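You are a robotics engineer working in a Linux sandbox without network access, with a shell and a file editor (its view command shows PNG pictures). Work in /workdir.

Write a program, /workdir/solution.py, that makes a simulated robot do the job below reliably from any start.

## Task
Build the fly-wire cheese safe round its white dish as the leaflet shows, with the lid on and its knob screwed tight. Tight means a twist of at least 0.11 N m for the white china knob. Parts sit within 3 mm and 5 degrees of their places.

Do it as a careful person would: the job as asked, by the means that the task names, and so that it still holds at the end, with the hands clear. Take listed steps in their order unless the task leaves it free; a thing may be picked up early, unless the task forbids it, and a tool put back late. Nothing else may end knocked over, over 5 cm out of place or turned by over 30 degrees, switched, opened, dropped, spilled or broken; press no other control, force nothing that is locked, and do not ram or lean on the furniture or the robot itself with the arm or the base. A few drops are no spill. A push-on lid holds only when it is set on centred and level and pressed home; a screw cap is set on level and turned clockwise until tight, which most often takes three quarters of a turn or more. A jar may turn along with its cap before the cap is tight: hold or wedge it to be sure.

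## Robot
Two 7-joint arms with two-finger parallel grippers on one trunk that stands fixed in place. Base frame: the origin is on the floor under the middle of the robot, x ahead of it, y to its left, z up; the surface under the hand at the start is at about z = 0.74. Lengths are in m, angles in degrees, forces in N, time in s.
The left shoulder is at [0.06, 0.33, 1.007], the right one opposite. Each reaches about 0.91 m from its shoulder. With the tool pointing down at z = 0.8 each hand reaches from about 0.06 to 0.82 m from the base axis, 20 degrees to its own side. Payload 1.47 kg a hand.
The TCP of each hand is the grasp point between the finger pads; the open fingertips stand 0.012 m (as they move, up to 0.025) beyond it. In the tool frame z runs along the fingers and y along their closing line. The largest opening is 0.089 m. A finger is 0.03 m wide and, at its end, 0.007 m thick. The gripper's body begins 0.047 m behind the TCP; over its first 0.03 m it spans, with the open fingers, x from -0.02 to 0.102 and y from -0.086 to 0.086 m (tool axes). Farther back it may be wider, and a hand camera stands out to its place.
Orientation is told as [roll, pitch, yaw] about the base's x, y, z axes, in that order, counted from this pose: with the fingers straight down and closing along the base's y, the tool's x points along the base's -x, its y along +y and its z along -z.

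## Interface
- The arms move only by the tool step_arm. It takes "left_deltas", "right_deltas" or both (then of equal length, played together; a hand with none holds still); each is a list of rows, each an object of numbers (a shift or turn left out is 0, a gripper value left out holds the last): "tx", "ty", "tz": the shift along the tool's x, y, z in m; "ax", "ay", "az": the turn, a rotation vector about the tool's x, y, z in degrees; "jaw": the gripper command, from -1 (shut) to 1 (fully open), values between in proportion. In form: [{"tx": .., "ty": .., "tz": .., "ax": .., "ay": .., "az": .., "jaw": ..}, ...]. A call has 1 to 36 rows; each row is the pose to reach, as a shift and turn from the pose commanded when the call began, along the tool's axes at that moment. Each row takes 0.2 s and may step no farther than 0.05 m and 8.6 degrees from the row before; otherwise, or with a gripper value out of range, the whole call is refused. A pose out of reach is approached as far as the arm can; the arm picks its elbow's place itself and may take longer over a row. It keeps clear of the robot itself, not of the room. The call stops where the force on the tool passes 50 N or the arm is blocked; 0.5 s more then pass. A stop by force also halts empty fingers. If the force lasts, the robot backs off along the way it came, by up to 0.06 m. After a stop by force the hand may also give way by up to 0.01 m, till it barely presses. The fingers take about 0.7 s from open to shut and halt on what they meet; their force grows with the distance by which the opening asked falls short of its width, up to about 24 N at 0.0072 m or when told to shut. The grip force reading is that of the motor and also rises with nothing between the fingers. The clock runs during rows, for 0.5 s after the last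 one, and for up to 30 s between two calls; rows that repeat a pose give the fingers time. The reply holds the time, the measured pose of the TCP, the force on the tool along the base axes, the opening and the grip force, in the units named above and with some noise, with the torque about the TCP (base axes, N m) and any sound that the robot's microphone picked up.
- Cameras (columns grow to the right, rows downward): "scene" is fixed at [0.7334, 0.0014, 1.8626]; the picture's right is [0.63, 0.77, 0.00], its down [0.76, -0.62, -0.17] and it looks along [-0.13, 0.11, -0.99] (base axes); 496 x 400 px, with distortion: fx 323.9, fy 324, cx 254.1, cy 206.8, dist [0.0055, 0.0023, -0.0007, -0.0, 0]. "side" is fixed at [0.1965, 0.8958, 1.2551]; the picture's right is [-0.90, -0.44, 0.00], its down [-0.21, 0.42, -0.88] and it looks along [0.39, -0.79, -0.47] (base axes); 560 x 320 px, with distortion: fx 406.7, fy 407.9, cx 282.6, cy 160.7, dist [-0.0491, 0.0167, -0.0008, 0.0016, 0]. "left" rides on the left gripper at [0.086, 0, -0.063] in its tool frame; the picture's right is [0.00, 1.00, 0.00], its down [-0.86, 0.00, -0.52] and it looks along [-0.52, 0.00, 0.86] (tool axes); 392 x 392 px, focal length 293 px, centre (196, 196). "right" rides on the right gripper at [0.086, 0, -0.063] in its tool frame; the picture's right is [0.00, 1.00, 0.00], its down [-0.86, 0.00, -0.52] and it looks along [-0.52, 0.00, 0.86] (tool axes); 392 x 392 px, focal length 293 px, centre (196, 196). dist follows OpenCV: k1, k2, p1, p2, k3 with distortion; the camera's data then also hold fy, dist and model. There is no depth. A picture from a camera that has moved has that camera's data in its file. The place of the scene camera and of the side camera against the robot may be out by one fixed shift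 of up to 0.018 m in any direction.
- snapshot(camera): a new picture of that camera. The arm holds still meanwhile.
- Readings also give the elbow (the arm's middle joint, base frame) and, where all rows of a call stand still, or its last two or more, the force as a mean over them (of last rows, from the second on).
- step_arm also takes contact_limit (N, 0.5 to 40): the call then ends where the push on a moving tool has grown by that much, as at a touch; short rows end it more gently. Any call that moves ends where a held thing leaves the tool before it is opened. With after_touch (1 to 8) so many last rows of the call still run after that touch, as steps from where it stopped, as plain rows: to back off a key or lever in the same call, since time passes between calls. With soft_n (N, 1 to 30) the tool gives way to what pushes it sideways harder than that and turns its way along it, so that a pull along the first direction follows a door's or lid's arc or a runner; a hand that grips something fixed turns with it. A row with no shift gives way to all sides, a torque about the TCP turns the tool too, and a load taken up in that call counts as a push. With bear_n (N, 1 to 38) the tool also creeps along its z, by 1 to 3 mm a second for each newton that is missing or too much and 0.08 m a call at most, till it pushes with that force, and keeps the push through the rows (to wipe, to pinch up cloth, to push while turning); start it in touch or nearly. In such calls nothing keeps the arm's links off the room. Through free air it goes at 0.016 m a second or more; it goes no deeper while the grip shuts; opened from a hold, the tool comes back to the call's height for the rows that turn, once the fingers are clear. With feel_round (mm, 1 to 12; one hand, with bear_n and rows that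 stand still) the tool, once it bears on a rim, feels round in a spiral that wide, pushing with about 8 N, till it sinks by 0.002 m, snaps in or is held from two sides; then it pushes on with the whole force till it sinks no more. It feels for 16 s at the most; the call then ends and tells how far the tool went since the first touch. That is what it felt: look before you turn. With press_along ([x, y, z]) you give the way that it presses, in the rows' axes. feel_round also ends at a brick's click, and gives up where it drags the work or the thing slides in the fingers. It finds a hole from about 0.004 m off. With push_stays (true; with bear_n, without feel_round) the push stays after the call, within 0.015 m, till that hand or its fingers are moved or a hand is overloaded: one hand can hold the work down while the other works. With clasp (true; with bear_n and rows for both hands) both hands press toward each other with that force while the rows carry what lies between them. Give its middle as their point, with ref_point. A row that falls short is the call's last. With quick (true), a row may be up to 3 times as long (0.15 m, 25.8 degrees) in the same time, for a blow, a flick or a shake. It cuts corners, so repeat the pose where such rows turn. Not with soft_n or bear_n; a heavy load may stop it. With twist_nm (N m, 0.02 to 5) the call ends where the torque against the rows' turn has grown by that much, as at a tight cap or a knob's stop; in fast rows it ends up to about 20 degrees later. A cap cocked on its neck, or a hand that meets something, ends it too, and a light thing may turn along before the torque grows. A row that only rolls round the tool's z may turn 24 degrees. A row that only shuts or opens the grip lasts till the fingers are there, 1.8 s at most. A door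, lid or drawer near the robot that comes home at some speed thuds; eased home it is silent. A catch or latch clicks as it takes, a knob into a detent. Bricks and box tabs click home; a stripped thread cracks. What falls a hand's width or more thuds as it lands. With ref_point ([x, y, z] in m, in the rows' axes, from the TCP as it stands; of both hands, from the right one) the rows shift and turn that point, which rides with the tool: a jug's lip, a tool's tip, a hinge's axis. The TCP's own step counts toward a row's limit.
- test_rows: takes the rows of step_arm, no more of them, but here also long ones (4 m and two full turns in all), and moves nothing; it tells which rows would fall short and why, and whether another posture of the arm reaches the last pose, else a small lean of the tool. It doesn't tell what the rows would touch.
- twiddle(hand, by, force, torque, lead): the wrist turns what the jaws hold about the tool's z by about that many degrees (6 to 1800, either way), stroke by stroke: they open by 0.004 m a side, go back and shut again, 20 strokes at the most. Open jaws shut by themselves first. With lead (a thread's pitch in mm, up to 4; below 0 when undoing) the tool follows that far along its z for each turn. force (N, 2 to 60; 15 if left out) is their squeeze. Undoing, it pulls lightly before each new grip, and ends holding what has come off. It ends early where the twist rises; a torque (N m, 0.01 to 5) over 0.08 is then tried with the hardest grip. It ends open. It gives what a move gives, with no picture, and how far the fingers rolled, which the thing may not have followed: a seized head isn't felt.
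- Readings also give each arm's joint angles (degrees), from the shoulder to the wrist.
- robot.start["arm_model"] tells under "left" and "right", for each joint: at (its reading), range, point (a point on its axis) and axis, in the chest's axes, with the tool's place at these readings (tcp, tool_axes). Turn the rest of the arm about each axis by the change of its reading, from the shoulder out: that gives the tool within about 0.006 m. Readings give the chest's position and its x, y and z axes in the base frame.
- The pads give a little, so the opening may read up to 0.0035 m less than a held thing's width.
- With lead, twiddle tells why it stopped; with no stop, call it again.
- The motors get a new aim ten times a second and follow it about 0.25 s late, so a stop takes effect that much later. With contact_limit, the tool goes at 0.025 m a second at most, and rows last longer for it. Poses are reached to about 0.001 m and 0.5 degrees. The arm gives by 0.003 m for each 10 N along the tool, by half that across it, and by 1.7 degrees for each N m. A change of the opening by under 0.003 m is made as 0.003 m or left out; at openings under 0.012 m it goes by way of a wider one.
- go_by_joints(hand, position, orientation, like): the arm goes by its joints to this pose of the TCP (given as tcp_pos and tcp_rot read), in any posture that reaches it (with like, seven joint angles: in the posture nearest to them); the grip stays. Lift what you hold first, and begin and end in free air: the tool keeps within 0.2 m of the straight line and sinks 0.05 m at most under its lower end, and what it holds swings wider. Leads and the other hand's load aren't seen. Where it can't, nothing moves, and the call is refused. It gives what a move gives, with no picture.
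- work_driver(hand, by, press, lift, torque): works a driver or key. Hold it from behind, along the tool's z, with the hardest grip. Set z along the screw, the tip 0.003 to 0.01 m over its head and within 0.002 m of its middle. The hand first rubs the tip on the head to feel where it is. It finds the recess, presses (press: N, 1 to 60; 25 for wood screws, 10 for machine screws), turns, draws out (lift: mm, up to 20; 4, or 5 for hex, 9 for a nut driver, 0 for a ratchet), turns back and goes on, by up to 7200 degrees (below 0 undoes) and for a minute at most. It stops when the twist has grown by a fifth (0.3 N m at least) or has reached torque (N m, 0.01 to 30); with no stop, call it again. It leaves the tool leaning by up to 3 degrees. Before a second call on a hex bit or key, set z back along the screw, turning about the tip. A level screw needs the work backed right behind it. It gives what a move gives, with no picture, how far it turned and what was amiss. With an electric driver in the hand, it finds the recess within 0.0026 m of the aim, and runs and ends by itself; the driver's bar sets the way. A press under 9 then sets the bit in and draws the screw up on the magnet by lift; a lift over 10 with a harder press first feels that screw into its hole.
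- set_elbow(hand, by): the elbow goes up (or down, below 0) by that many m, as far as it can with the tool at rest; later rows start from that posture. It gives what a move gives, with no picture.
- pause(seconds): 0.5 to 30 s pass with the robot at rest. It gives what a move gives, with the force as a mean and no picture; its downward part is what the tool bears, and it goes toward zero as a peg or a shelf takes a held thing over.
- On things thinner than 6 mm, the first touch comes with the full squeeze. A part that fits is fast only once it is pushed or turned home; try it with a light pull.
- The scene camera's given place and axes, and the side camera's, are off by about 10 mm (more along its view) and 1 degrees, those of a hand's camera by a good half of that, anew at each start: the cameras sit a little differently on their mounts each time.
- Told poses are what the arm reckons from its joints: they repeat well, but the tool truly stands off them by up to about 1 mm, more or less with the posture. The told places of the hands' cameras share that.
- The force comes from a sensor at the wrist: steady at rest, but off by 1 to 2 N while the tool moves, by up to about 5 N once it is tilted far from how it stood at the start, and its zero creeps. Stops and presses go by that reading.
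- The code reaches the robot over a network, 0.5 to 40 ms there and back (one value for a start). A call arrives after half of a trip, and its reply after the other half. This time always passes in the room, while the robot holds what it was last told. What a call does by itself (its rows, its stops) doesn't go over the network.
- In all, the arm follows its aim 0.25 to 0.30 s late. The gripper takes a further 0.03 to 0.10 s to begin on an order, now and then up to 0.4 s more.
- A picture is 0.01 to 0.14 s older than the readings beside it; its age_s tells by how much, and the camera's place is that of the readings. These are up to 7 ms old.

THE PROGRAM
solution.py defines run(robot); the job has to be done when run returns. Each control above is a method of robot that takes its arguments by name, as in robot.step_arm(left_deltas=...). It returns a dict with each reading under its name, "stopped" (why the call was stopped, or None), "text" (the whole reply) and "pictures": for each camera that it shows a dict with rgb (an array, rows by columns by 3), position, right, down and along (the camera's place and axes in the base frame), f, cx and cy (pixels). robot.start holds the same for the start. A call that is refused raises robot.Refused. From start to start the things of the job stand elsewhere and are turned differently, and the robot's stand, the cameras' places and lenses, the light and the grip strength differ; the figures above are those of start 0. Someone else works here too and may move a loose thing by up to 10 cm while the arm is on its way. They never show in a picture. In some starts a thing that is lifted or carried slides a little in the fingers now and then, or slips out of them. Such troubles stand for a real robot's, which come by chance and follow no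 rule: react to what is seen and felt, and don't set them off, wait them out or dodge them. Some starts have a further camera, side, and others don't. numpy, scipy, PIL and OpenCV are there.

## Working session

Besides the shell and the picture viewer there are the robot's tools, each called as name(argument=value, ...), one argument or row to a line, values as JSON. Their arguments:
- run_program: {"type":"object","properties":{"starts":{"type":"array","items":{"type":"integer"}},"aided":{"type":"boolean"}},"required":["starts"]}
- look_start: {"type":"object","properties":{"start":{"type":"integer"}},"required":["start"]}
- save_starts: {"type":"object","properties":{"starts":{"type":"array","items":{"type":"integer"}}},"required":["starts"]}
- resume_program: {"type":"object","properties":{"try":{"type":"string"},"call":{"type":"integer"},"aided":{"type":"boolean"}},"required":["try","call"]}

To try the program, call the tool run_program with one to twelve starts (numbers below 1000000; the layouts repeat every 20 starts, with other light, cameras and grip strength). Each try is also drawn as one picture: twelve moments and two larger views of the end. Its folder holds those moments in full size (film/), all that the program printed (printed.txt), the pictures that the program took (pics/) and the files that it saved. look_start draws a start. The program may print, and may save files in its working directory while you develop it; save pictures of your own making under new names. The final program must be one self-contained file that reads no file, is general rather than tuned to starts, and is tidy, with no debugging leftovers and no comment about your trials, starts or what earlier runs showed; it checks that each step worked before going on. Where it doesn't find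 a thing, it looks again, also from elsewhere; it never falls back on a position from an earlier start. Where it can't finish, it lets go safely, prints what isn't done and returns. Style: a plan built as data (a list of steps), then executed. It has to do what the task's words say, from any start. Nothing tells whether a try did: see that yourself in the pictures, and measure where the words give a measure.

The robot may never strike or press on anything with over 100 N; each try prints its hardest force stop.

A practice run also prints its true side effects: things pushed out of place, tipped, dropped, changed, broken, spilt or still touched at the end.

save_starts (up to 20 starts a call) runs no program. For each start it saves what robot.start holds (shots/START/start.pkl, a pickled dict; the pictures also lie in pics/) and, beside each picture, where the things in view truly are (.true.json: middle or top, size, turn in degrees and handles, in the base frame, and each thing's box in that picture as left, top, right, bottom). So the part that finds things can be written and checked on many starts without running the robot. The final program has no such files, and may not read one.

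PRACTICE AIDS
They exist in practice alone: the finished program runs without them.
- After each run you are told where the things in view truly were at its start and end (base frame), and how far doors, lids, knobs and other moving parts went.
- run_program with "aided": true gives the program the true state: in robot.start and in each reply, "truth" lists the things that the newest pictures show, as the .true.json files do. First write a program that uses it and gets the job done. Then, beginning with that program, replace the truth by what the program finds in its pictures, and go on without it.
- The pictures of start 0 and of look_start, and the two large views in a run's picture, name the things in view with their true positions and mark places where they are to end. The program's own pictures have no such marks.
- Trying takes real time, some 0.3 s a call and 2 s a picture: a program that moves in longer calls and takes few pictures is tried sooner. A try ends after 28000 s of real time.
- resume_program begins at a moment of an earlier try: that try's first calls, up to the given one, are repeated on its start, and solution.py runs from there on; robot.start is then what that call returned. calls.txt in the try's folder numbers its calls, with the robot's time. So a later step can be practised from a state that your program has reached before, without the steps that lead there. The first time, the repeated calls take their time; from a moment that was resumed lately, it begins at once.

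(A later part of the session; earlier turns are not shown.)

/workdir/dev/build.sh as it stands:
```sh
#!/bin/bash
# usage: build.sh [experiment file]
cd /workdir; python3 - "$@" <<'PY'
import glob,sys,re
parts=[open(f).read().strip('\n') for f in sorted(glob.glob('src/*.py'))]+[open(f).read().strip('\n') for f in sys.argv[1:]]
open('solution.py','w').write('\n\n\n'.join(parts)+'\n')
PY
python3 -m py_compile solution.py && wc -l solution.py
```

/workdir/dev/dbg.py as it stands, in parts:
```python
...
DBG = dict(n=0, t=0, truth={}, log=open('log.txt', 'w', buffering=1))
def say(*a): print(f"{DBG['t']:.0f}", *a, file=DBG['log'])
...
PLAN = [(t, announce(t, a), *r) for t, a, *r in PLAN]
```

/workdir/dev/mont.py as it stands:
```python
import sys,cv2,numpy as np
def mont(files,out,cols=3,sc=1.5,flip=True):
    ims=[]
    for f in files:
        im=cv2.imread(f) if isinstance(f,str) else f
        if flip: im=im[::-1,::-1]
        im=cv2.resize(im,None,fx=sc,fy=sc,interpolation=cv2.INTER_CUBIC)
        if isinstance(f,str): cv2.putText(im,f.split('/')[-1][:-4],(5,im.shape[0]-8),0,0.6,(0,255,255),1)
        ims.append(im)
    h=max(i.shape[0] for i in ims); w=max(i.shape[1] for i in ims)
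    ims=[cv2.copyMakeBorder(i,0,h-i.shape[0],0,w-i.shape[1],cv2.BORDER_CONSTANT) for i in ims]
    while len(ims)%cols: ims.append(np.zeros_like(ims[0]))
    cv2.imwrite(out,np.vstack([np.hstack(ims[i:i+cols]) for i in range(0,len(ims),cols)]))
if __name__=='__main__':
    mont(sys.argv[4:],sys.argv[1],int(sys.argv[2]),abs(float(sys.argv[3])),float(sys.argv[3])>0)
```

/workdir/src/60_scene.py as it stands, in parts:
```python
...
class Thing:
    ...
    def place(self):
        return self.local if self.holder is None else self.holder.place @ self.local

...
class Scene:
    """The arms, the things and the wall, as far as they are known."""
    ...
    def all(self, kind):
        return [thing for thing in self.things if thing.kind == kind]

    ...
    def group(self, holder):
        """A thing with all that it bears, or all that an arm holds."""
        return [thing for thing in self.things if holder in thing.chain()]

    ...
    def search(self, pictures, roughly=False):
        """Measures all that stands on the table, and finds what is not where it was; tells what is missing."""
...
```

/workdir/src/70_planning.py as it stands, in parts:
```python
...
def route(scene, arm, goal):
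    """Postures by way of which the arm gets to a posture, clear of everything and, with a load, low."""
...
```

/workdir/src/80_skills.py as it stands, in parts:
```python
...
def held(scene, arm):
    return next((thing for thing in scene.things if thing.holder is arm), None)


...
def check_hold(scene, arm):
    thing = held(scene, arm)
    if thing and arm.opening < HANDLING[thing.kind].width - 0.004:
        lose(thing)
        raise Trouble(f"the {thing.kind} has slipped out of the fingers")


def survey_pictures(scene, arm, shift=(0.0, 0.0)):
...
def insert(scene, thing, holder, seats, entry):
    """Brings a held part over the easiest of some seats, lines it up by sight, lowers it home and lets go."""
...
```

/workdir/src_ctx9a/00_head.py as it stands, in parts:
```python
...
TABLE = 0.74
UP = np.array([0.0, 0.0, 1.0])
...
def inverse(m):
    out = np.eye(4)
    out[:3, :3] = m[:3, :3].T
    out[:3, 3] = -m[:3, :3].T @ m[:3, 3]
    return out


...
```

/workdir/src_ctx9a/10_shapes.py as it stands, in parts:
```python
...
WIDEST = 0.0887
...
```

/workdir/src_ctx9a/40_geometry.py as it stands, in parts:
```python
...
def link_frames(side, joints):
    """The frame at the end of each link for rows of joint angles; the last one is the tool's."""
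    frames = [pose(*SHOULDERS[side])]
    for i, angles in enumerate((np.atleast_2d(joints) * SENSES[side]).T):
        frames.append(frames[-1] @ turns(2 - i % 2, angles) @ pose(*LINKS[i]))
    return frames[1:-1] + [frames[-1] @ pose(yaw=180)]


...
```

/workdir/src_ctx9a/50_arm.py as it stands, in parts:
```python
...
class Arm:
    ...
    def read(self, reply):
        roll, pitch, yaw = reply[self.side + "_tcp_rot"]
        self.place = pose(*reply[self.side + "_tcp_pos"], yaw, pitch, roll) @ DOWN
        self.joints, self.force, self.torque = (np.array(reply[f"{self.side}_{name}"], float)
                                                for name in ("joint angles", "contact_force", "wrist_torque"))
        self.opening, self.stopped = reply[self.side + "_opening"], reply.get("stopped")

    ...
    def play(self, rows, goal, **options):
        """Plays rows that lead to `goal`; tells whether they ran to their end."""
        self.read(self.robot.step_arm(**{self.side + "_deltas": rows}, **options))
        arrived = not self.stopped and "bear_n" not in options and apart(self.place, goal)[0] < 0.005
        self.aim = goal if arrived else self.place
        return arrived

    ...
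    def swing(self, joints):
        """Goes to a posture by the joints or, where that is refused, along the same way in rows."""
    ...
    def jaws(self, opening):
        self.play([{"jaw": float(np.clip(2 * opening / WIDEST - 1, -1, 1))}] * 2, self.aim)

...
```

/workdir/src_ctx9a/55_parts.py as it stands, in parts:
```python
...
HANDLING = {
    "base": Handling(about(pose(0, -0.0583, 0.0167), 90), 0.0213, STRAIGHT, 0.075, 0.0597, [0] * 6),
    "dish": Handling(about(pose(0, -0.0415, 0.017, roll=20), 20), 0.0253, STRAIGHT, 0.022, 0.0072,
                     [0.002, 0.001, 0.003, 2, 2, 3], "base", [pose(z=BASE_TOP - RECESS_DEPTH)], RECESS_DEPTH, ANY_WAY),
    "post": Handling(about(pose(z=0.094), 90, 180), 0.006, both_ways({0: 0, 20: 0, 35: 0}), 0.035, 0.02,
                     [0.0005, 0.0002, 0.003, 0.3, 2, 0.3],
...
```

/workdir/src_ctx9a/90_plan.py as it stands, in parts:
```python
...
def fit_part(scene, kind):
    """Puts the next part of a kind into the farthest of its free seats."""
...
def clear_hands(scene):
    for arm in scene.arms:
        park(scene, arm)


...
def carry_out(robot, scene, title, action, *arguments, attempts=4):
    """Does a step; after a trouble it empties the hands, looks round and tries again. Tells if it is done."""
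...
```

run_program(
  starts=[132,101,102,104,105,106,109,110,113,114,115,116],
)

```text
start 132: the program ran to its end; ended at 693 s after 451 calls; force stops 0; side effects: none; picture: runs/028_start132/film.png
truly, at the start (base frame, m): oak safe base middle [0.685, -0.132, 0.751], turned 85.0 degrees; grooved corner post middle [0.44, 0.211, 0.811], turned -70.0 degrees; fly-wire panel middle [0.627, 0.115, 0.798], turned -71.0 degrees; grooved corner post middle [0.458, 0.161, 0.811], turned 20.0 degrees; fly-wire panel middle [0.671, 0.129, 0.798], turned -71.0 degrees; grooved corner post middle [0.477, 0.11, 0.811], turned -70.0 degrees; fly-wire panel middle [0.714, 0.144, 0.798], turned -71.0 degrees; grooved corner post middle [0.495, 0.059, 0.811], turned -160.0 degrees; fly-wire panel middle [0.758, 0.159, 0.798], turned -71.0 degrees; white cheese dish middle [0.675, 0.324, 0.754], turned 175.0 degrees; square top frame middle [0.476, -0.182, 0.747], turned 177.0 degrees; green safe lid middle [0.743, -0.439, 0.759], turned 165.0 degrees; white china knob middle [0.608, -0.406, 0.754], turned 61.0 degrees; post rack middle [0.467, 0.135, 0.751], turned -70.0 degrees; panel rack middle [0.692, 0.137, 0.75], turned -71.0 degrees
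truly, at the end (base frame, m): oak safe base middle [0.525, -0.113, 0.751], turned 85.0 degrees; grooved corner post middle [0.59, -0.192, 0.811], turned 85.0 degrees; fly-wire panel middle [0.596, -0.12, 0.814], turned -95.0 degrees; grooved corner post middle [0.603, -0.048, 0.811], turned 175.0 degrees; fly-wire panel middle [0.518, -0.185, 0.814], turned -5.0 degrees; grooved corner post middle [0.446, -0.179, 0.811], turned -5.0 degrees; fly-wire panel middle [0.532, -0.042, 0.814], turned 175.0 degrees; grooved corner post middle [0.459, -0.035, 0.811], turned -95.0 degrees; fly-wire panel middle [0.453, -0.106, 0.814], turned -95.0 degrees; white cheese dish middle [0.526, -0.113, 0.77], turned 170.0 degrees; square top frame middle [0.524, -0.113, 0.874], turned -6.0 degrees; green safe lid middle [0.524, -0.113, 0.892], turned 84.0 degrees; white china knob middle [0.524, -0.113, 0.916], turned -35.0 degrees
The cheese safe is built and its knob is tight.

start 101: the program ran to its end; ended at 647 s after 424 calls; force stops 0; side effects: none; picture: runs/028_start101/film.png
truly, at the start (base frame, m): oak safe base middle [0.662, -0.021, 0.751], turned -89.0 degrees; grooved corner post middle [0.463, 0.309, 0.811], turned -77.0 degrees; fly-wire panel middle [0.592, 0.176, 0.798], turned -83.0 degrees; grooved corner post middle [0.476, 0.256, 0.811], turned 13.0 degrees; fly-wire panel middle [0.638, 0.182, 0.798], turned -83.0 degrees; grooved corner post middle [0.488, 0.204, 0.811], turned -77.0 degrees; fly-wire panel middle [0.683, 0.187, 0.798], turned -83.0 degrees; grooved corner post middle [0.5, 0.151, 0.811], turned -167.0 degrees; fly-wire panel middle [0.729, 0.193, 0.798], turned -83.0 degrees; white cheese dish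 middle [0.66, 0.388, 0.754], turned 171.0 degrees; square top frame middle [0.502, -0.279, 0.747], turned -5.0 degrees; green safe lid middle [0.762, -0.354, 0.759], turned 156.0 degrees; white china knob middle [0.726, -0.194, 0.754], turned 59.0 degrees; post rack middle [0.482, 0.23, 0.751], turned -77.0 degrees; panel rack middle [0.66, 0.185, 0.75], turned -83.0 degrees
truly, at the end (base frame, m): oak safe base middle [0.585, -0.04, 0.751], turned -90.0 degrees; grooved corner post middle [0.657, -0.112, 0.811], turned 90.0 degrees; fly-wire panel middle [0.657, -0.04, 0.814], turned -90.0 degrees; grooved corner post middle [0.657, 0.032, 0.811], turned -180.0 degrees; fly-wire panel middle [0.585, -0.112, 0.814], turned 180.0 degrees; grooved corner post middle [0.513, -0.113, 0.811], turned 1.0 degrees; fly-wire panel middle [0.585, 0.032, 0.814], turned 0.0 degrees; grooved corner post middle [0.513, 0.031, 0.811], turned -90.0 degrees; fly-wire panel middle [0.513, -0.04, 0.814], turned -90.0 degrees; white cheese dish middle [0.586, -0.04, 0.77], turned 172.0 degrees; square top frame middle [0.585, -0.04, 0.874], turned 90.0 degrees; green safe lid middle [0.585, -0.04, 0.892], turned 179.0 degrees; white china knob middle [0.585, -0.04, 0.916], turned 58.0 degrees; living room light switch middle [0.55, -0.537, 1.15], slid to -0.0 (shut 0.0, open 0.003)
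truly, parts that move: living room light switch slides from 0 (shut) to 3 (open) mm: -0 at the start, -0 to -0 on the way, -0 at the end
The cheese safe is built and its knob is tight.

start 102: the program ran to its end; ended at 629 s after 418 calls; force stops 0; side effects: none; picture: runs/028_start102/film.png
truly, at the start (base frame, m): oak safe base middle [0.533, -0.03, 0.751], turned -89.0 degrees; grooved corner post middle [0.392, 0.151, 0.811], turned -103.0 degrees; fly-wire panel middle [0.523, 0.198, 0.798], turned -83.0 degrees; grooved corner post middle [0.38, 0.099, 0.811], turned -13.0 degrees; fly-wire panel middle [0.568, 0.204, 0.798], turned -83.0 degrees; grooved corner post middle [0.367, 0.046, 0.811], turned -103.0 degrees; fly-wire panel middle [0.614, 0.209, 0.798], turned -83.0 degrees; grooved corner post middle [0.355, -0.006, 0.811], turned 167.0 degrees; fly-wire panel middle [0.66, 0.214, 0.798], turned -83.0 degrees; white cheese dish middle [0.46, 0.401, 0.754], turned 97.0 degrees; square top frame middle [0.467, -0.23, 0.747], turned -88.0 degrees; green safe lid middle [0.672, -0.344, 0.759], turned 173.0 degrees; white china knob middle [0.426, -0.435, 0.754], turned -61.0 degrees; post rack middle [0.374, 0.073, 0.751], turned -103.0 degrees; living room light switch middle [0.45, -0.587, 1.15], slid to -0.0 (shut 0.0, open 0.003); panel rack middle [0.591, 0.206, 0.75], turned -83.0 degrees
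truly, at the end (base frame, m): oak safe base middle [0.534, -0.03, 0.751], turned -89.0 degrees; grooved corner post middle [0.606, -0.101, 0.811], turned 91.0 degrees; fly-wire panel middle [0.606, -0.029, 0.814], turned 90.0 degrees; grooved corner post middle [0.605, 0.043, 0.811], turned -179.0 degrees; fly-wire panel middle [0.534, -0.102, 0.814], turned -180.0 degrees; grooved corner post middle [0.462, -0.102, 0.811], turned 1.0 degrees; fly-wire panel middle [0.533, 0.043, 0.814], turned -180.0 degrees; grooved corner post middle [0.461, 0.042, 0.811], turned -89.0 degrees; fly-wire panel middle [0.462, -0.03, 0.814], turned 90.0 degrees; white cheese dish middle [0.534, -0.03, 0.77], turned -171.0 degrees; square top frame middle [0.534, -0.03, 0.874], turned 0.0 degrees; green safe lid middle [0.534, -0.03, 0.892], turned -91.0 degrees; white china knob middle [0.534, -0.03, 0.916], turned 28.0 degrees; living room light switch middle [0.45, -0.587, 1.15], slid to -0.0 (shut 0.0, open 0.003)
truly, parts that move: living room light switch slides from 0 (shut) to 3 (open) mm: -0 at the start, -0 to -0 on the way, -0 at the end
The cheese safe is built and its knob is tight.

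start 104: the program ran to its end; ended at 658 s after 421 calls; force stops 0; side effects: none; picture: runs/028_start104/film.png
truly, at the start (base frame, m): oak safe base middle [0.402, -0.175, 0.751], turned -123.0 degrees; grooved corner post middle [0.355, 0.19, 0.811], turned -123.0 degrees; fly-wire panel middle [0.436, 0.045, 0.798], turned -88.0 degrees; grooved corner post middle [0.326, 0.144, 0.811], turned -33.0 degrees; fly-wire panel middle [0.482, 0.046, 0.798], turned -88.0 degrees; grooved corner post middle [0.297, 0.099, 0.811], turned -123.0 degrees; fly-wire panel middle [0.528, 0.048, 0.798], turned -88.0 degrees; grooved corner post middle [0.268, 0.053, 0.811], turned 147.0 degrees; fly-wire panel middle [0.574, 0.049, 0.798], turned -88.0 degrees; white cheese dish middle [0.61, 0.248, 0.754], turned -180.0 degrees; square top frame middle [0.343, -0.432, 0.747], turned -120.0 degrees; green safe lid middle [0.625, -0.457, 0.759], turned -91.0 degrees; white china knob middle [0.568, -0.229, 0.754], turned 96.0 degrees; post rack middle [0.312, 0.122, 0.751], turned -123.0 degrees; panel rack middle [0.505, 0.047, 0.75], turned -88.0 degrees; cheese safe leaflet middle [0.736, -0.122, 0.873], turned -96.0 degrees
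truly, at the end (base frame, m): oak safe base middle [0.402, -0.175, 0.751], turned -123.0 degrees; grooved corner post middle [0.502, -0.155, 0.811], turned 147.0 degrees; fly-wire panel middle [0.462, -0.215, 0.814], turned -123.0 degrees; grooved corner post middle [0.423, -0.275, 0.811], turned 57.0 degrees; fly-wire panel middle [0.362, -0.235, 0.814], turned -33.0 degrees; grooved corner post middle [0.302, -0.196, 0.811], turned -33.0 degrees; fly-wire panel middle [0.442, -0.115, 0.814], turned -33.0 degrees; grooved corner post middle [0.381, -0.076, 0.811], turned -123.0 degrees; fly-wire panel middle [0.342, -0.136, 0.814], turned -123.0 degrees; white cheese dish middle [0.402, -0.176, 0.77], turned 147.0 degrees; square top frame middle [0.402, -0.175, 0.874], turned -124.0 degrees; green safe lid middle [0.402, -0.175, 0.892], turned -34.0 degrees; white china knob middle [0.402, -0.175, 0.916], turned 151.0 degrees; living room light switch middle [0.35, -0.687, 1.15], slid to -0.0 (shut 0.0, open 0.003)
truly, parts that move: living room light switch slides from 0 (shut) to 3 (open) mm: -0 at the start, -0 to -0 on the way, -0 at the end
The cheese safe is built and its knob is tight.

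start 105: the program ran to its end; ended at 747 s after 499 calls; force stops 0; side effects: none; picture: runs/028_start105/film.png
truly, at the start (base frame, m): oak safe base middle [0.509, -0.039, 0.751], turned 85.0 degrees; grooved corner post middle [0.487, 0.285, 0.811], turned -69.0 degrees; fly-wire panel middle [0.661, 0.207, 0.798], turned -102.0 degrees; grooved corner post middle [0.506, 0.235, 0.811], turned 21.0 degrees; fly-wire panel middle [0.706, 0.198, 0.798], turned -102.0 degrees; grooved corner post middle [0.526, 0.184, 0.811], turned -69.0 degrees; fly-wire panel middle [0.751, 0.188, 0.798], turned -102.0 degrees; grooved corner post middle [0.545, 0.134, 0.811], turned -159.0 degrees; fly-wire panel middle [0.796, 0.179, 0.798], turned -102.0 degrees; white cheese dish middle [0.725, 0.373, 0.754], turned -88.0 degrees; square top frame middle [0.58, -0.345, 0.747], turned -108.0 degrees; green safe lid middle [0.727, -0.104, 0.759], turned 4.0 degrees; white china knob middle [0.778, -0.313, 0.754], turned -104.0 degrees; post rack middle [0.516, 0.209, 0.751], turned -69.0 degrees; panel rack middle [0.729, 0.193, 0.75], turned -102.0 degrees
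truly, at the end (base frame, m): oak safe base middle [0.509, -0.039, 0.751], turned 85.0 degrees; grooved corner post middle [0.575, -0.117, 0.811], turned 85.0 degrees; fly-wire panel middle [0.581, -0.045, 0.814], turned 85.0 degrees; grooved corner post middle [0.587, 0.027, 0.811], turned 175.0 degrees; fly-wire panel middle [0.503, -0.11, 0.814], turned -5.0 degrees; grooved corner post middle [0.431, -0.104, 0.811], turned -5.0 degrees; fly-wire panel middle [0.515, 0.033, 0.814], turned -5.0 degrees; grooved corner post middle [0.444, 0.039, 0.811], turned -95.0 degrees; fly-wire panel middle [0.437, -0.032, 0.814], turned 85.0 degrees; white cheese dish middle [0.508, -0.039, 0.77], turned 55.0 degrees; square top frame middle [0.509, -0.039, 0.874], turned 175.0 degrees; green safe lid middle [0.509, -0.039, 0.892], turned -96.0 degrees; white china knob middle [0.509, -0.039, 0.916], turned 165.0 degrees; living room light switch middle [0.55, -0.587, 1.15], slid to -0.0 (shut 0.0, open 0.003)
truly, parts that move: living room light switch slides from 0 (shut) to 3 (open) mm: -0 at the start, -0 to -0 on the way, -0 at the end
put the dish into the recess: the dish was not gripped
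The cheese safe is built and its knob is tight.

start 106: the program ran to its end; ended at 661 s after 438 calls; force stops 0; side effects: none; picture: runs/028_start106/film.png
truly, at the start (base frame, m): oak safe base middle [0.572, -0.038, 0.751], turned -89.0 degrees; grooved corner post middle [0.46, 0.259, 0.811], turned -90.0 degrees; fly-wire panel middle [0.592, 0.152, 0.798], turned -59.0 degrees; grooved corner post middle [0.46, 0.205, 0.811], turned 0.0 degrees; fly-wire panel middle [0.632, 0.176, 0.798], turned -59.0 degrees; grooved corner post middle [0.46, 0.151, 0.811], turned -90.0 degrees; fly-wire panel middle [0.671, 0.2, 0.798], turned -59.0 degrees; grooved corner post middle [0.46, 0.097, 0.811], turned 180.0 degrees; fly-wire panel middle [0.71, 0.225, 0.798], turned -59.0 degrees; white cheese dish middle [0.478, 0.383, 0.754], turned -115.0 degrees; square top frame middle [0.502, -0.478, 0.747], turned -174.0 degrees; green safe lid middle [0.487, -0.268, 0.759], turned -62.0 degrees; white china knob middle [0.694, -0.434, 0.754], turned 119.0 degrees; post rack middle [0.46, 0.178, 0.751], turned -90.0 degrees; panel rack middle [0.651, 0.188, 0.75], turned -59.0 degrees
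truly, at the end (base frame, m): oak safe base middle [0.572, -0.037, 0.751], turned -89.0 degrees; grooved corner post middle [0.645, -0.109, 0.811], turned 91.0 degrees; fly-wire panel middle [0.644, -0.037, 0.814], turned -90.0 degrees; grooved corner post middle [0.643, 0.035, 0.811], turned -179.0 degrees; fly-wire panel middle [0.572, -0.109, 0.814], turned 0.0 degrees; grooved corner post middle [0.501, -0.11, 0.811], turned 1.0 degrees; fly-wire panel middle [0.571, 0.035, 0.814], turned 0.0 degrees; grooved corner post middle [0.499, 0.034, 0.811], turned -89.0 degrees; fly-wire panel middle [0.5, -0.038, 0.814], turned -90.0 degrees; white cheese dish middle [0.571, -0.038, 0.77], turned 156.0 degrees; square top frame middle [0.572, -0.037, 0.874], turned -180.0 degrees; green safe lid middle [0.572, -0.037, 0.892], turned -91.0 degrees; white china knob middle [0.572, -0.037, 0.916], turned 120.0 degrees; living room light switch middle [0.5, -0.587, 1.15], slid to -0.0 (shut 0.0, open 0.003)
truly, parts that move: living room light switch slides from 0 (shut) to 3 (open) mm: -0 at the start, -0 to -0 on the way, -0 at the end
set the knob on its stud: the knob is not where it was
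The cheese safe is built and its knob is tight.

start 109: the program ran to its end; ended at 732 s after 480 calls; force stops 0; side effects: none; picture: runs/028_start109/film.png
truly, at the start (base frame, m): oak safe base middle [0.673, -0.086, 0.751], turned -84.0 degrees; grooved corner post middle [0.472, 0.229, 0.811], turned -89.0 degrees; fly-wire panel middle [0.61, 0.147, 0.798], turned -96.0 degrees; grooved corner post middle [0.473, 0.175, 0.811], turned 1.0 degrees; fly-wire panel middle [0.655, 0.142, 0.798], turned -96.0 degrees; grooved corner post middle [0.474, 0.121, 0.811], turned -89.0 degrees; fly-wire panel middle [0.701, 0.137, 0.798], turned -96.0 degrees; grooved corner post middle [0.474, 0.067, 0.811], turned -179.0 degrees; fly-wire panel middle [0.747, 0.132, 0.798], turned -96.0 degrees; white cheese dish middle [0.73, 0.331, 0.754], turned -12.0 degrees; square top frame middle [0.54, -0.296, 0.747], turned -94.0 degrees; green safe lid middle [0.737, -0.313, 0.759], turned -95.0 degrees; white china knob middle [0.712, -0.44, 0.754], turned 32.0 degrees; post rack middle [0.473, 0.148, 0.751], turned -89.0 degrees; panel rack middle [0.678, 0.139, 0.75], turned -96.0 degrees
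truly, at the end (base frame, m): oak safe base middle [0.553, -0.068, 0.751], turned -84.0 degrees; grooved corner post middle [0.632, -0.132, 0.811], turned 96.0 degrees; fly-wire panel middle [0.56, -0.14, 0.814], turned -174.0 degrees; grooved corner post middle [0.489, -0.147, 0.811], turned 6.0 degrees; fly-wire panel middle [0.625, -0.061, 0.814], turned 96.0 degrees; grooved corner post middle [0.617, 0.011, 0.811], turned -174.0 degrees; fly-wire panel middle [0.481, -0.075, 0.814], turned -84.0 degrees; grooved corner post middle [0.474, -0.004, 0.811], turned -84.0 degrees; fly-wire panel middle [0.546, 0.004, 0.814], turned 6.0 degrees; white cheese dish middle [0.554, -0.067, 0.77], turned -63.0 degrees; square top frame middle [0.553, -0.068, 0.874], turned 6.0 degrees; green safe lid middle [0.553, -0.068, 0.892], turned 5.0 degrees; white china knob middle [0.553, -0.068, 0.916], turned 129.0 degrees; living room light switch middle [0.55, -0.637, 1.15], slid to -0.0 (shut 0.0, open 0.003)
truly, parts that move: living room light switch slides from 0 (shut) to 3 (open) mm: -0 at the start, -0 to -0 on the way, -0 at the end
put the dish into the recess: the dish has slipped out of the fingers
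The cheese safe is built and its knob is tight.

start 110: the program ran to its end; ended at 745 s after 468 calls; force stops 0; side effects: none; picture: runs/028_start110/film.png
truly, at the start (base frame, m): oak safe base middle [0.552, -0.063, 0.751], turned 100.0 degrees; grooved corner post middle [0.527, 0.282, 0.811], turned -89.0 degrees; fly-wire panel middle [0.63, 0.166, 0.798], turned -89.0 degrees; grooved corner post middle [0.528, 0.228, 0.811], turned 1.0 degrees; fly-wire panel middle [0.676, 0.167, 0.798], turned -89.0 degrees; grooved corner post middle [0.529, 0.174, 0.811], turned -89.0 degrees; fly-wire panel middle [0.722, 0.168, 0.798], turned -89.0 degrees; grooved corner post middle [0.53, 0.12, 0.811], turned -179.0 degrees; fly-wire panel middle [0.768, 0.169, 0.798], turned -89.0 degrees; white cheese dish middle [0.661, 0.331, 0.754], turned -28.0 degrees; square top frame middle [0.484, -0.331, 0.747], turned 94.0 degrees; green safe lid middle [0.671, -0.267, 0.759], turned -89.0 degrees; white china knob middle [0.809, -0.346, 0.754], turned -139.0 degrees; post rack middle [0.529, 0.201, 0.751], turned -89.0 degrees; panel rack middle [0.699, 0.167, 0.75], turned -89.0 degrees
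truly, at the end (base frame, m): oak safe base middle [0.552, -0.064, 0.751], turned 100.0 degrees; grooved corner post middle [0.635, -0.122, 0.811], turned 100.0 degrees; fly-wire panel middle [0.564, -0.134, 0.814], turned -170.0 degrees; grooved corner post middle [0.493, -0.147, 0.811], turned 10.0 degrees; fly-wire panel middle [0.623, -0.051, 0.814], turned -80.0 degrees; grooved corner post middle [0.61, 0.02, 0.811], turned -170.0 degrees; fly-wire panel middle [0.481, -0.076, 0.814], turned 100.0 degrees; grooved corner post middle [0.468, -0.005, 0.811], turned -80.0 degrees; fly-wire panel middle [0.54, 0.008, 0.814], turned -170.0 degrees; white cheese dish middle [0.553, -0.063, 0.77], turned -18.0 degrees; square top frame middle [0.552, -0.064, 0.874], turned -80.0 degrees; green safe lid middle [0.552, -0.064, 0.892], turned -171.0 degrees; white china knob middle [0.552, -0.064, 0.916], turned 145.0 degrees; living room light switch middle [0.55, -0.587, 1.15], slid to -0.0 (shut 0.0, open 0.003)
truly, parts that move: living room light switch slides from 0 (shut) to 3 (open) mm: -0 at the start, -0 to -0 on the way, -0 at the end
put the lid on: the lid is not where it was
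The cheese safe is built and its knob is tight.

start 113: the program ran to its end; ended at 666 s after 447 calls; force stops 0; side effects: none; picture: runs/028_start113/film.png
truly, at the start (base frame, m): oak safe base middle [0.686, -0.046, 0.751], turned -92.0 degrees; grooved corner post middle [0.525, 0.228, 0.811], turned -101.0 degrees; fly-wire panel middle [0.709, 0.173, 0.798], turned -70.0 degrees; grooved corner post middle [0.515, 0.175, 0.811], turned -11.0 degrees; fly-wire panel middle [0.752, 0.189, 0.798], turned -70.0 degrees; grooved corner post middle [0.504, 0.122, 0.811], turned -101.0 degrees; fly-wire panel middle [0.796, 0.205, 0.798], turned -70.0 degrees; grooved corner post middle [0.493, 0.069, 0.811], turned 169.0 degrees; fly-wire panel middle [0.839, 0.221, 0.798], turned -70.0 degrees; white cheese dish middle [0.62, 0.388, 0.754], turned 1.0 degrees; square top frame middle [0.535, -0.315, 0.747], turned 6.0 degrees; green safe lid middle [0.748, -0.27, 0.759], turned -7.0 degrees; white china knob middle [0.739, -0.487, 0.754], turned -64.0 degrees; post rack middle [0.509, 0.148, 0.751], turned -101.0 degrees; panel rack middle [0.774, 0.197, 0.75], turned -70.0 degrees
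truly, at the end (base frame, m): oak safe base middle [0.567, -0.066, 0.751], turned -92.0 degrees; grooved corner post middle [0.637, -0.141, 0.811], turned 88.0 degrees; fly-wire panel middle [0.64, -0.069, 0.814], turned -92.0 degrees; grooved corner post middle [0.642, 0.003, 0.811], turned 178.0 degrees; fly-wire panel middle [0.565, -0.139, 0.814], turned -2.0 degrees; grooved corner post middle [0.493, -0.136, 0.811], turned -2.0 degrees; fly-wire panel middle [0.57, 0.006, 0.814], turned 178.0 degrees; grooved corner post middle [0.498, 0.008, 0.811], turned -92.0 degrees; fly-wire panel middle [0.495, -0.064, 0.814], turned -92.0 degrees; white cheese dish middle [0.567, -0.067, 0.77], turned -61.0 degrees; square top frame middle [0.568, -0.067, 0.874], turned 88.0 degrees; green safe lid middle [0.568, -0.067, 0.892], turned 87.0 degrees; white china knob middle [0.568, -0.067, 0.916], turned 28.0 degrees
The cheese safe is built and its knob is tight.

start 114: the program ran to its end; ended at 702 s after 452 calls; force stops 0; side effects: none; picture: runs/028_start114/film.png
truly, at the start (base frame, m): oak safe base middle [0.591, 0.032, 0.751], turned -92.0 degrees; grooved corner post middle [0.516, 0.348, 0.811], turned -75.0 degrees; fly-wire panel middle [0.662, 0.273, 0.798], turned -79.0 degrees; grooved corner post middle [0.53, 0.296, 0.811], turned 15.0 degrees; fly-wire panel middle [0.707, 0.281, 0.798], turned -79.0 degrees; grooved corner post middle [0.544, 0.243, 0.811], turned -75.0 degrees; fly-wire panel middle [0.752, 0.29, 0.798], turned -79.0 degrees; grooved corner post middle [0.557, 0.191, 0.811], turned -165.0 degrees; fly-wire panel middle [0.797, 0.299, 0.798], turned -79.0 degrees; white cheese dish middle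 [0.583, 0.485, 0.754], turned 179.0 degrees; square top frame middle [0.52, -0.162, 0.747], turned -90.0 degrees; green safe lid middle [0.57, -0.346, 0.759], turned 86.0 degrees; white china knob middle [0.648, -0.151, 0.754], turned 104.0 degrees; post rack middle [0.537, 0.269, 0.751], turned -75.0 degrees
truly, at the end (base frame, m): oak safe base middle [0.592, 0.032, 0.751], turned -92.0 degrees; grooved corner post middle [0.661, -0.042, 0.811], turned 88.0 degrees; fly-wire panel middle [0.664, 0.03, 0.814], turned -92.0 degrees; grooved corner post middle [0.666, 0.102, 0.811], turned 178.0 degrees; fly-wire panel middle [0.589, -0.04, 0.814], turned 178.0 degrees; grooved corner post middle [0.517, -0.038, 0.811], turned -2.0 degrees; fly-wire panel middle [0.594, 0.104, 0.814], turned 178.0 degrees; grooved corner post middle [0.522, 0.106, 0.811], turned -92.0 degrees; fly-wire panel middle [0.52, 0.035, 0.814], turned -92.0 degrees; white cheese dish middle [0.592, 0.032, 0.77], turned 86.0 degrees; square top frame middle [0.592, 0.032, 0.874], turned -92.0 degrees; green safe lid middle [0.592, 0.032, 0.892], turned 87.0 degrees; white china knob middle [0.592, 0.032, 0.916], turned 103.0 degrees; living room light switch middle [0.55, -0.487, 1.15], slid to -0.0 (shut 0.0, open 0.003)
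truly, parts that move: living room light switch slides from 0 (shut) to 3 (open) mm: -0 at the start, -0 to -0 on the way, -0 at the end
put the lid on: the lid has slipped out of the fingers
The cheese safe is built and its knob is tight.

start 115: the program ran to its end; ended at 735 s after 467 calls; force stops 0; side effects: none; picture: runs/028_start115/film.png
truly, at the start (base frame, m): oak safe base middle [0.727, 0.052, 0.751], turned 104.0 degrees; grooved corner post middle [0.568, 0.338, 0.811], turned -92.0 degrees; fly-wire panel middle [0.679, 0.267, 0.798], turned -82.0 degrees; grooved corner post middle [0.566, 0.284, 0.811], turned -2.0 degrees; fly-wire panel middle [0.725, 0.273, 0.798], turned -82.0 degrees; grooved corner post middle [0.564, 0.23, 0.811], turned -92.0 degrees; fly-wire panel middle [0.77, 0.279, 0.798], turned -82.0 degrees; grooved corner post middle [0.563, 0.176, 0.811], turned 178.0 degrees; fly-wire panel middle [0.816, 0.285, 0.798], turned -82.0 degrees; white cheese dish middle [0.761, 0.461, 0.754], turned 58.0 degrees; square top frame middle [0.547, -0.204, 0.747], turned -3.0 degrees; green safe lid middle [0.738, -0.21, 0.759], turned -6.0 degrees; white china knob middle [0.603, -0.384, 0.754], turned -172.0 degrees; post rack middle [0.565, 0.257, 0.751], turned -92.0 degrees
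truly, at the end (base frame, m): oak safe base middle [0.608, 0.033, 0.751], turned 104.0 degrees; grooved corner post middle [0.695, -0.02, 0.811], turned 104.0 degrees; fly-wire panel middle [0.678, 0.05, 0.814], turned -77.0 degrees; grooved corner post middle [0.661, 0.12, 0.811], turned -166.0 degrees; fly-wire panel middle [0.625, -0.037, 0.814], turned 13.0 degrees; grooved corner post middle [0.554, -0.053, 0.811], turned 14.0 degrees; fly-wire panel middle [0.591, 0.104, 0.814], turned -167.0 degrees; grooved corner post middle [0.521, 0.087, 0.811], turned -76.0 degrees; fly-wire panel middle [0.538, 0.017, 0.814], turned 103.0 degrees; white cheese dish middle [0.609, 0.034, 0.77], turned -19.0 degrees; square top frame middle [0.608, 0.033, 0.874], turned 13.0 degrees; green safe lid middle [0.608, 0.033, 0.892], turned -78.0 degrees; white china knob middle [0.608, 0.033, 0.916], turned -4.0 degrees; living room light switch middle [0.6, -0.487, 1.15], slid to -0.0 (shut 0.0, open 0.003)
truly, parts that move: living room light switch slides from 0 (shut) to 3 (open) mm: -0 at the start, -0 to -0 on the way, -0 at the end
The cheese safe is built and its knob is tight.

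start 116: the program ran to its end; ended at 689 s after 439 calls; force stops 0; side effects: none; picture: runs/028_start116/film.png
truly, at the start (base frame, m): oak safe base middle [0.601, -0.054, 0.751], turned 177.0 degrees; grooved corner post middle [0.535, 0.241, 0.811], turned -87.0 degrees; fly-wire panel middle [0.634, 0.147, 0.798], turned -91.0 degrees; grooved corner post middle [0.538, 0.187, 0.811], turned 3.0 degrees; fly-wire panel middle [0.68, 0.147, 0.798], turned -91.0 degrees; grooved corner post middle [0.54, 0.133, 0.811], turned -87.0 degrees; fly-wire panel middle [0.726, 0.146, 0.798], turned -91.0 degrees; grooved corner post middle [0.543, 0.079, 0.811], turned -177.0 degrees; fly-wire panel middle [0.772, 0.146, 0.798], turned -91.0 degrees; white cheese dish middle [0.633, 0.382, 0.754], turned 26.0 degrees; square top frame middle [0.558, -0.294, 0.747], turned -85.0 degrees; green safe lid middle [0.784, -0.314, 0.759], turned -165.0 degrees; white china knob middle [0.55, -0.437, 0.754], turned 159.0 degrees; post rack middle [0.539, 0.16, 0.751], turned -87.0 degrees; panel rack middle [0.703, 0.147, 0.75], turned -91.0 degrees
truly, at the end (base frame, m): oak safe base middle [0.601, -0.054, 0.751], turned 177.0 degrees; grooved corner post middle [0.669, -0.129, 0.811], turned 87.0 degrees; fly-wire panel middle [0.673, -0.058, 0.814], turned -93.0 degrees; grooved corner post middle [0.676, 0.015, 0.811], turned 177.0 degrees; fly-wire panel middle [0.597, -0.126, 0.814], turned -3.0 degrees; grooved corner post middle [0.526, -0.122, 0.811], turned -3.0 degrees; fly-wire panel middle [0.605, 0.018, 0.814], turned 177.0 degrees; grooved corner post middle [0.533, 0.022, 0.811], turned -93.0 degrees; fly-wire panel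 middle [0.529, -0.05, 0.814], turned -93.0 degrees; white cheese dish middle [0.601, -0.055, 0.77], turned -37.0 degrees; square top frame middle [0.601, -0.054, 0.874], turned 87.0 degrees; green safe lid middle [0.601, -0.054, 0.892], turned 86.0 degrees; white china knob middle [0.601, -0.054, 0.916], turned 65.0 degrees
The cheese safe is built and its knob is tight.
```

```bash
cd /workdir && rm -rf src_ctx9b && cp -r src src_ctx9b && cat > dev/drops.py <<'E'
from lib import *
import re
for d in sorted(glob.glob('/workdir/runs/02[1-9]_*')+glob.glob('/workdir/runs/0[3-9]*')):
    try: pr=open(d+'/printed.txt').read(); log=open(d+'/log.txt').read().split('\n')
    except: continue
    m=re.search(r'the (\w+) has slipped out',pr)
    if not m: continue
    k=m.group(1); i=[j for j,l in enumerate(log) if re.search(r' survey $|survey RAISED',l)][1]
    takes=[(j,l) for j,l in enumerate(log) if f'take {k}' in l]
    a=[l for j,l in takes if j<i]; b=[l for j,l in takes if j>i]
    j0=[j for j,l in takes if j<i][-1]
    seen=sum('measure_in_hand' in l for l in log[j0:i])
    print(d[-13:],k,a[-1].split('q=')[0].split('at')[-1],'->',b[0].split('q=')[0].split('at')[-1] if b else None,'in-hand looks before:',seen, [l.split()[0] for l in log[j0:i] if 'thud' in l])
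E
python3 dev/drops.py
```

```text
s/021_start63 lid  [ 722.8 -241.7]  ->  [ 723.1 -242. ]  in-hand looks before: 0 []
s/024_start75 lid  [ 737.7 -210.3]  ->  [ 736.1 -210. ]  in-hand looks before: 0 []
s/024_start87 frame  [ 532.9 -421.4]  ->  [ 542.2 -345.9]  in-hand looks before: 0 []
/025_start103 post  [451.3 200.2]  -> None in-hand looks before: 0 ['178']
s/025_start77 dish  [707.1 306.6]  ->  [716.3 346.1]  in-hand looks before: 1 []
s/025_start84 panel  [481.6  46.7]  ->  [482.2  31.8]  in-hand looks before: 0 ['321']Traceback (most recent call last):
  File "/workdir/dev/drops.py", line 11, in <module>
    j0=[j for j,l in takes if j<i][-1]
       ~~~~~~~~~~~~~~~~~~~~~~~~~~~^^^^
IndexError: list index out of range
```

```bash
cd /workdir && sed -i "s/    j0=\[j for j,l in takes if j<i\]\[-1\]/    if not a: i=[j for j,l in enumerate(log) if re.search(r' survey \$|survey RAISED',l)][2]; a=[l for j,l in takes if j<i]; b=[l for j,l in takes if j>i]\n    j0=[j for j,l in takes if j<i][-1]/" dev/drops.py && python3 dev/drops.py | tail -5; python3 - <<'E'
import sys; sys.path.insert(0,'/workdir/dev')
from lib import *
d='/workdir/runs/025_start84/'
log=open(d+'log.txt').read().split('\n')
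print('\n'.join(l[:150] for l in log if l and 315<int(l.split()[0])<375 and ('panel ' in l or 'stop' in l or '==' in l))[:2500])
E
```

```text
s/025_start84 panel  [481.6  46.7]  ->  [482.2  31.8]  in-hand looks before: 0 ['321']
s/026_start79 frame  [ 567.3 -198.6]  ->  [ 567.8 -196.1]  in-hand looks before: 0 []
s/026_start92 frame  [ 476.9 -180.7]  -> None in-hand looks before: 1 []
/028_start109 dish  [729.5 331.3]  ->  [729.5 337.6]  in-hand looks before: 0 []
/028_start114 lid  [ 570.2 -346.4]  ->  [ 570.  -346.2]  in-hand looks before: 0 []
316   take panel left tilt 0 w=5.5 at [481.6  46.7] q=[ 32.  15.   1. 119.  -0.  46. 125.]
321    stop l stopped (left hand): the held thing left the tool; the commanded pose  [ 485.1    5.4 1016.6] F [ 0.7 -0.5  0.3] heard: thud
321   insert RAISED Trouble('the panel has slipped out of the fingers')
354    p40 panel 0.18/353 [-0.6 -0.5  0. ]
354    p40 panel 0.22/336 [-0.1 -4.7 -0.9]
354    p40 panel 0.30/464 [14.4 10.7 12.9]
354    p37 panel 0.37/320 [ 2.6 -0.8  0.8]
354    p37 panel 0.37/304 [ 2.5 -1.1  1.8]
354    p37 panel 0.51/333 [15.3 -3.1 11.6]
354    p40 panel 0.21/414 [ 1.3  0.6 -0.6]
354    p40 panel 0.23/460 [-11.  -2.  -1.]
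354    p40 panel 0.24/527 [-17.7 -16.6   6.1]
354    p37 panel 0.37/268 [ 1.7 -1.9  0.7]
354    p37 panel 0.42/301 [ 0.9 -2.8 -0.4]
354    p37 panel 0.43/324 [12.4 -5.5  4.7]
354    p40 panel 0.13/416 [-2.  -0.6  0.3]
354    p40 panel 0.25/431 [-2.1  3.9  5.8]
354    p40 panel 0.30/464 [ -9.9 -12.    7. ]
354    p37 panel 0.35/279 [1.6 0.8 0.2]
354    p37 panel 0.32/276 [1.6 1.6 0.6]
354    p37 panel 0.53/328 [7.7 3.7 5.5]
354    p37 panel 0.47/289 [-0.8 -0.2  1.1]
354    p37 panel 0.46/290 [-0.6 -0.2  1.2]
354    p37 panel 0.69/370 [-3.6  6.5  6.7]
354 == slide panel 2 into the grooves
368    p43 panel 0.19/185 [ 0.6 -0.9 -0.1]
368    p43 panel 0.55/193 [ 6.1 -2.4  0.2]
368    p43 panel 0.55/193 [ 6.1 -2.4  0.2]
371    p44 panel 0.53/185 [ 0.2 -0.3 -0.3]
371    p44 panel 0.53/185 [ 0.2 -0.3 -0.3]
371    p44 panel 0.53/185 [ 0.2 -0.3 -0.3]
```

```bash
cd /workdir/dev && cat syn.py mv.py | cut -c1-220; nproc; (timeout 570 python3 syn.py 200 226 > /tmp/s1.txt 2>&1 & timeout 570 python3 syn.py 226 252 > /tmp/s2.txt 2>&1; wait); cat /tmp/s1.txt /tmp/s2.txt | wc -l; grep -h -E "FAIL|Error|UNREACH|JUMP" /tmp/s1.txt /tmp/s2.txt | cut -c1-330
```

```text
"""Planner on perturbed layouts: syn.py first last [sigma]"""
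from mock import *
import mock
def gap(sc,t):
    others=[o for o in sc.standing(sc.group(t)) if o.holder is None]
    return room_for(sc,t,t.place[None],pairs(others))[0]
def jitter(seed,sig=0.025):
    def change(sc):
        rng=np.random.default_rng(seed)
        for _ in range(2):
          for k in rng.permutation(['base','frame','lid','panel_rack','post_rack','dish','knob']):
            t=sc.one(k); start=t.local; home=sc.homes[t]; g0=gap(sc,t)
            for _ in range(30):
                t.local=shifted(home@pose(yaw=rng.normal()*10),np.r_[rng.normal(size=2)*sig,0])
                r=min(np.linalg.norm(t.local[:2,3]-s[:2]) for s in SHOULDERS.values())
                if gap(sc,t)>min(0.02,g0) and r<{'base':.74,'panel_rack':.73,'frame':.6,'post_rack':.56}.get(k,.78): break
            else: t.local=start
        for t in sc.homes: sc.homes[t]=t.local
        CUR['T']={'post':[p.place@pose(yaw=90*rng.integers(4)) for p in sc.all('post')]}
    return change
if __name__=='__main__':
    seeds=[int(a) for a in sys.argv[1].split(',')] if ',' in sys.argv[1] else range(int(sys.argv[1]),int(sys.argv[2]))
    for seed in seeds:
        print(seed,end=':'); go(seed%20,jitter(seed))
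"""A loose thing is moved by 5-10 cm just before its step."""
from syn import *
import copy,io,contextlib
def snapshot(sc): return [(t,t.holder,t.local,t.seat) for t in sc.things],[(a,a.joints.copy(),a.opening) for a in sc.arms]
def restore(sn):
    for t,h,l,s in sn[0]: t.holder,t.local,t.seat=h,l,s
    for a,q,o in sn[1]: setq(a,q); a.opening=o
N=int(sys.argv[1])
for s in map(int,sys.argv[2:]):
    r=fake_robot(startof(s)); r.Refused=Refused; sc=Scene(r); CUR.update(scene=sc,gap=1,n=0,T=truth(s),turn=0)
    for k,p in SC[s]['places'].items(): sc.one(k).local=p; sc.homes[sc.one(k)]=p
    sc.table,sc.wall=SC[s]['table'],SC[s]['wall']; turn_parking_outward(sc)
    for a in sc.arms: setq(a,a.parking)
    rng=np.random.default_rng(s); out=[]
    for title,action,*args in PLAN[1:-2]:
        if args and args[0] in('dish','frame','lid','knob'):
            sn=snapshot(sc); t=sc.one(args[0])
            for k in range(N):
                for _ in range(200):
                    a=rng.uniform(0,6.283); d=rng.uniform(.05,.1); restore(sn); t.local=shifted(t.local,(d*np.cos(a),d*np.sin(a),0))
                    if gap(sc,t)>0.012: break
                else: continue
                at=t.local[:2,3]; reach=min(np.linalg.norm(at-x[:2]) for x in SHOULDERS.values()); g=gap(sc,t); LOG.clear()
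                try: action(sc,*args)
                except Trouble as e: out.append(f"\n   {t.kind} at {at.round(2)} r{reach:.2f} gap{g*1e3:.0f} {LOG} {str(e)[:32]}")
            restore(sn)
        action(sc,*args)
    print(s,*out,flush=True)
2
50
```

```bash
cd /workdir/dev && (timeout 575 python3 mv.py 3 0 1 2 3 4 5 6 7 8 9 > /tmp/m1.txt 2>&1 & timeout 575 python3 mv.py 3 10 11 12 13 14 15 16 17 18 19 > /tmp/m2.txt 2>&1; wait); cat /tmp/m1.txt /tmp/m2.txt | cut -c1-200
```

```text
0
1
2
3
4
5
6
7
8
9
10
11
12
13
14
15
16
17
18
19
```

```bash
cd /workdir && cat > dev/drop.py <<'E'
# practice only: lets the part go somewhere along its loaded way
DROP = dict(want=lambda thing: False, rng=None)
_drive = drive
def drive(scene, arm, joints):
    thing = held(scene, arm)
    if thing and np.abs(arm.joints - joints).max() > 1 and DROP['want'](thing):
        way = np.r_[[arm.joints], route(scene, arm, joints)]
        dense = np.concatenate([np.linspace(a, b, 40) for a, b in zip(way, way[1:])])
        tools = link_frames(arm.side, dense)[-1]; s = np.r_[0, np.cumsum(np.linalg.norm(np.diff(tools[:, :3, 3], axis=0), axis=1))]
        share = DROP['rng'].uniform(0.05, 1.0); k = int(np.searchsorted(s, share * s[-1] - 0.05)); e = min(len(s) - 1, int(np.searchsorted(s, share * s[-1] + 0.03)))
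        for q in way[1:k // 40 + 1]: arm.swing(q)
        if np.abs(arm.joints - dense[k]).max() > 1: arm.swing(dense[k])
        w = inverse(arm.aim) @ tools[e]; tw = Rotation.from_matrix(w[:3, :3]).as_rotvec(degrees=True)
        n = int(max(2, np.ceil(np.linalg.norm(w[:3, 3]) / 0.04), np.ceil(np.linalg.norm(tw) / 8)))
        jaw = 2 * (HANDLING[thing.kind].width + 0.012) / WIDEST - 1
        rows = [dict(zip(("tx", "ty", "tz", "ax", "ay", "az"), map(float, np.r_[w[:3, 3], tw] * min(1, (i + 1) / n))), **({'jaw': jaw} if i >= n - 2 else {})) for i in range(n + 2)]
        arm.play(rows, tools[e]); print(f'DROPPED {thing.kind} at share {share:.2f}, foot {(thing.place[:3, 3] - TABLE * UP).round(3).tolist()}'); say('DROPPED', thing.kind)
        arm.jaws(0)
        return check_hold(scene, arm)
    return _drive(scene, arm, joints)
E
cat > dev/expK.py <<'E'
def run(robot):
    sc = Scene(robot); DROP['rng'] = np.random.default_rng(int(abs(robot.start['left_tcp_pos'][0]) * 1e4) + 1)
    for step in PLAN[:4]: carry_out(robot, sc, *step)
    gone = []
    for kind, drop in (('post', 0), ('post', 1), ('post', 1), ('post', 1), ('panel', 1), ('panel', 1)):
        DROP['want'] = lambda t: drop
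        try: fit_part(sc, kind)
        except Trouble as e:
            t = [t for t in sc.all(kind) if t.holder is None]
            if not t: print('other', e); break
            sc.things.remove(t[0]); gone += t
            sc.things += gone; [survey_pictures(sc, a) for a in sc.arms]; say('SURVEY', kind, DBG['n'] - 5); sc.things = [t for t in sc.things if t not in gone]
    clear_hands(sc)
E
dev/build.sh dev/dbg.py dev/drop.py dev/expK.py; head -3 runs/028_start101/calls.txt
```

```text
1742 solution.py
1 0.9 s step_arm
2 4.4 s go_by_joints
3 8.3 s go_by_joints
```

resume_program(
  try="028_start101",
  call=1,
)

```text
start 101: the program ran to its end; ended at 407 s after 278 calls; force stops 0; side effects: none; picture: runs/029_start101/film.png
truly, at the start (base frame, m): oak safe base middle [0.662, -0.021, 0.751], turned -89.0 degrees; grooved corner post middle [0.463, 0.309, 0.811], turned -77.0 degrees; fly-wire panel middle [0.592, 0.176, 0.798], turned -83.0 degrees; grooved corner post middle [0.476, 0.256, 0.811], turned 13.0 degrees; fly-wire panel middle [0.638, 0.182, 0.798], turned -83.0 degrees; grooved corner post middle [0.488, 0.204, 0.811], turned -77.0 degrees; fly-wire panel middle [0.683, 0.187, 0.798], turned -83.0 degrees; grooved corner post middle [0.5, 0.151, 0.811], turned -167.0 degrees; fly-wire panel middle [0.729, 0.193, 0.798], turned -83.0 degrees; white cheese dish middle [0.66, 0.388, 0.754], turned 171.0 degrees; square top frame middle [0.502, -0.279, 0.747], turned -5.0 degrees; green safe lid middle [0.762, -0.354, 0.759], turned 156.0 degrees; white china knob middle [0.726, -0.194, 0.754], turned 59.0 degrees; post rack middle [0.482, 0.23, 0.751], turned -77.0 degrees; panel rack middle [0.66, 0.185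, 0.75], turned -83.0 degrees
truly, at the end (base frame, m): oak safe base middle [0.584, -0.039, 0.751], turned -89.0 degrees; grooved corner post middle [0.657, -0.11, 0.811], turned 90.0 degrees; fly-wire panel middle [0.407, 0.118, 0.743], turned -159.0 degrees; grooved corner post middle [0.661, 0.112, 0.775], turned 97.0 degrees; fly-wire panel middle [0.637, 0.097, 0.791], turned -16.0 degrees; grooved corner post middle [0.526, 0.253, 0.75], turned 18.0 degrees; fly-wire panel middle [0.687, 0.189, 0.799], turned -83.0 degrees; grooved corner post middle [0.513, 0.079, 0.75], turned 124.0 degrees; fly-wire panel middle [0.729, 0.193, 0.798], turned -83.0 degrees; white cheese dish middle [0.585, -0.039, 0.77], turned 173.0 degrees; square top frame middle [0.502, -0.279, 0.747], turned -5.0 degrees; green safe lid middle [0.762, -0.354, 0.759], turned 156.0 degrees; white china knob middle [0.726, -0.194, 0.754], turned 59.0 degrees; living room light switch middle [0.55, -0.537, 1.15], slid to -0.0 (shut 0.0, open 0.003)
truly, parts that move: living room light switch slides from 0 (shut) to 3 (open) mm: -0 at the start, -0 to -0 on the way, -0 at the end
DROPPED post at share 0.67, foot [0.637, 0.084, 0.158]
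DROPPED post at share 0.39, foot [0.555, 0.155, 0.185]
DROPPED post at share 0.43, foot [0.584, 0.095, 0.173]
DROPPED panel at share 0.76, foot [0.65, 0.006, 0.154]
DROPPED panel at share 0.41, foot [0.642, 0.059, 0.107]
```

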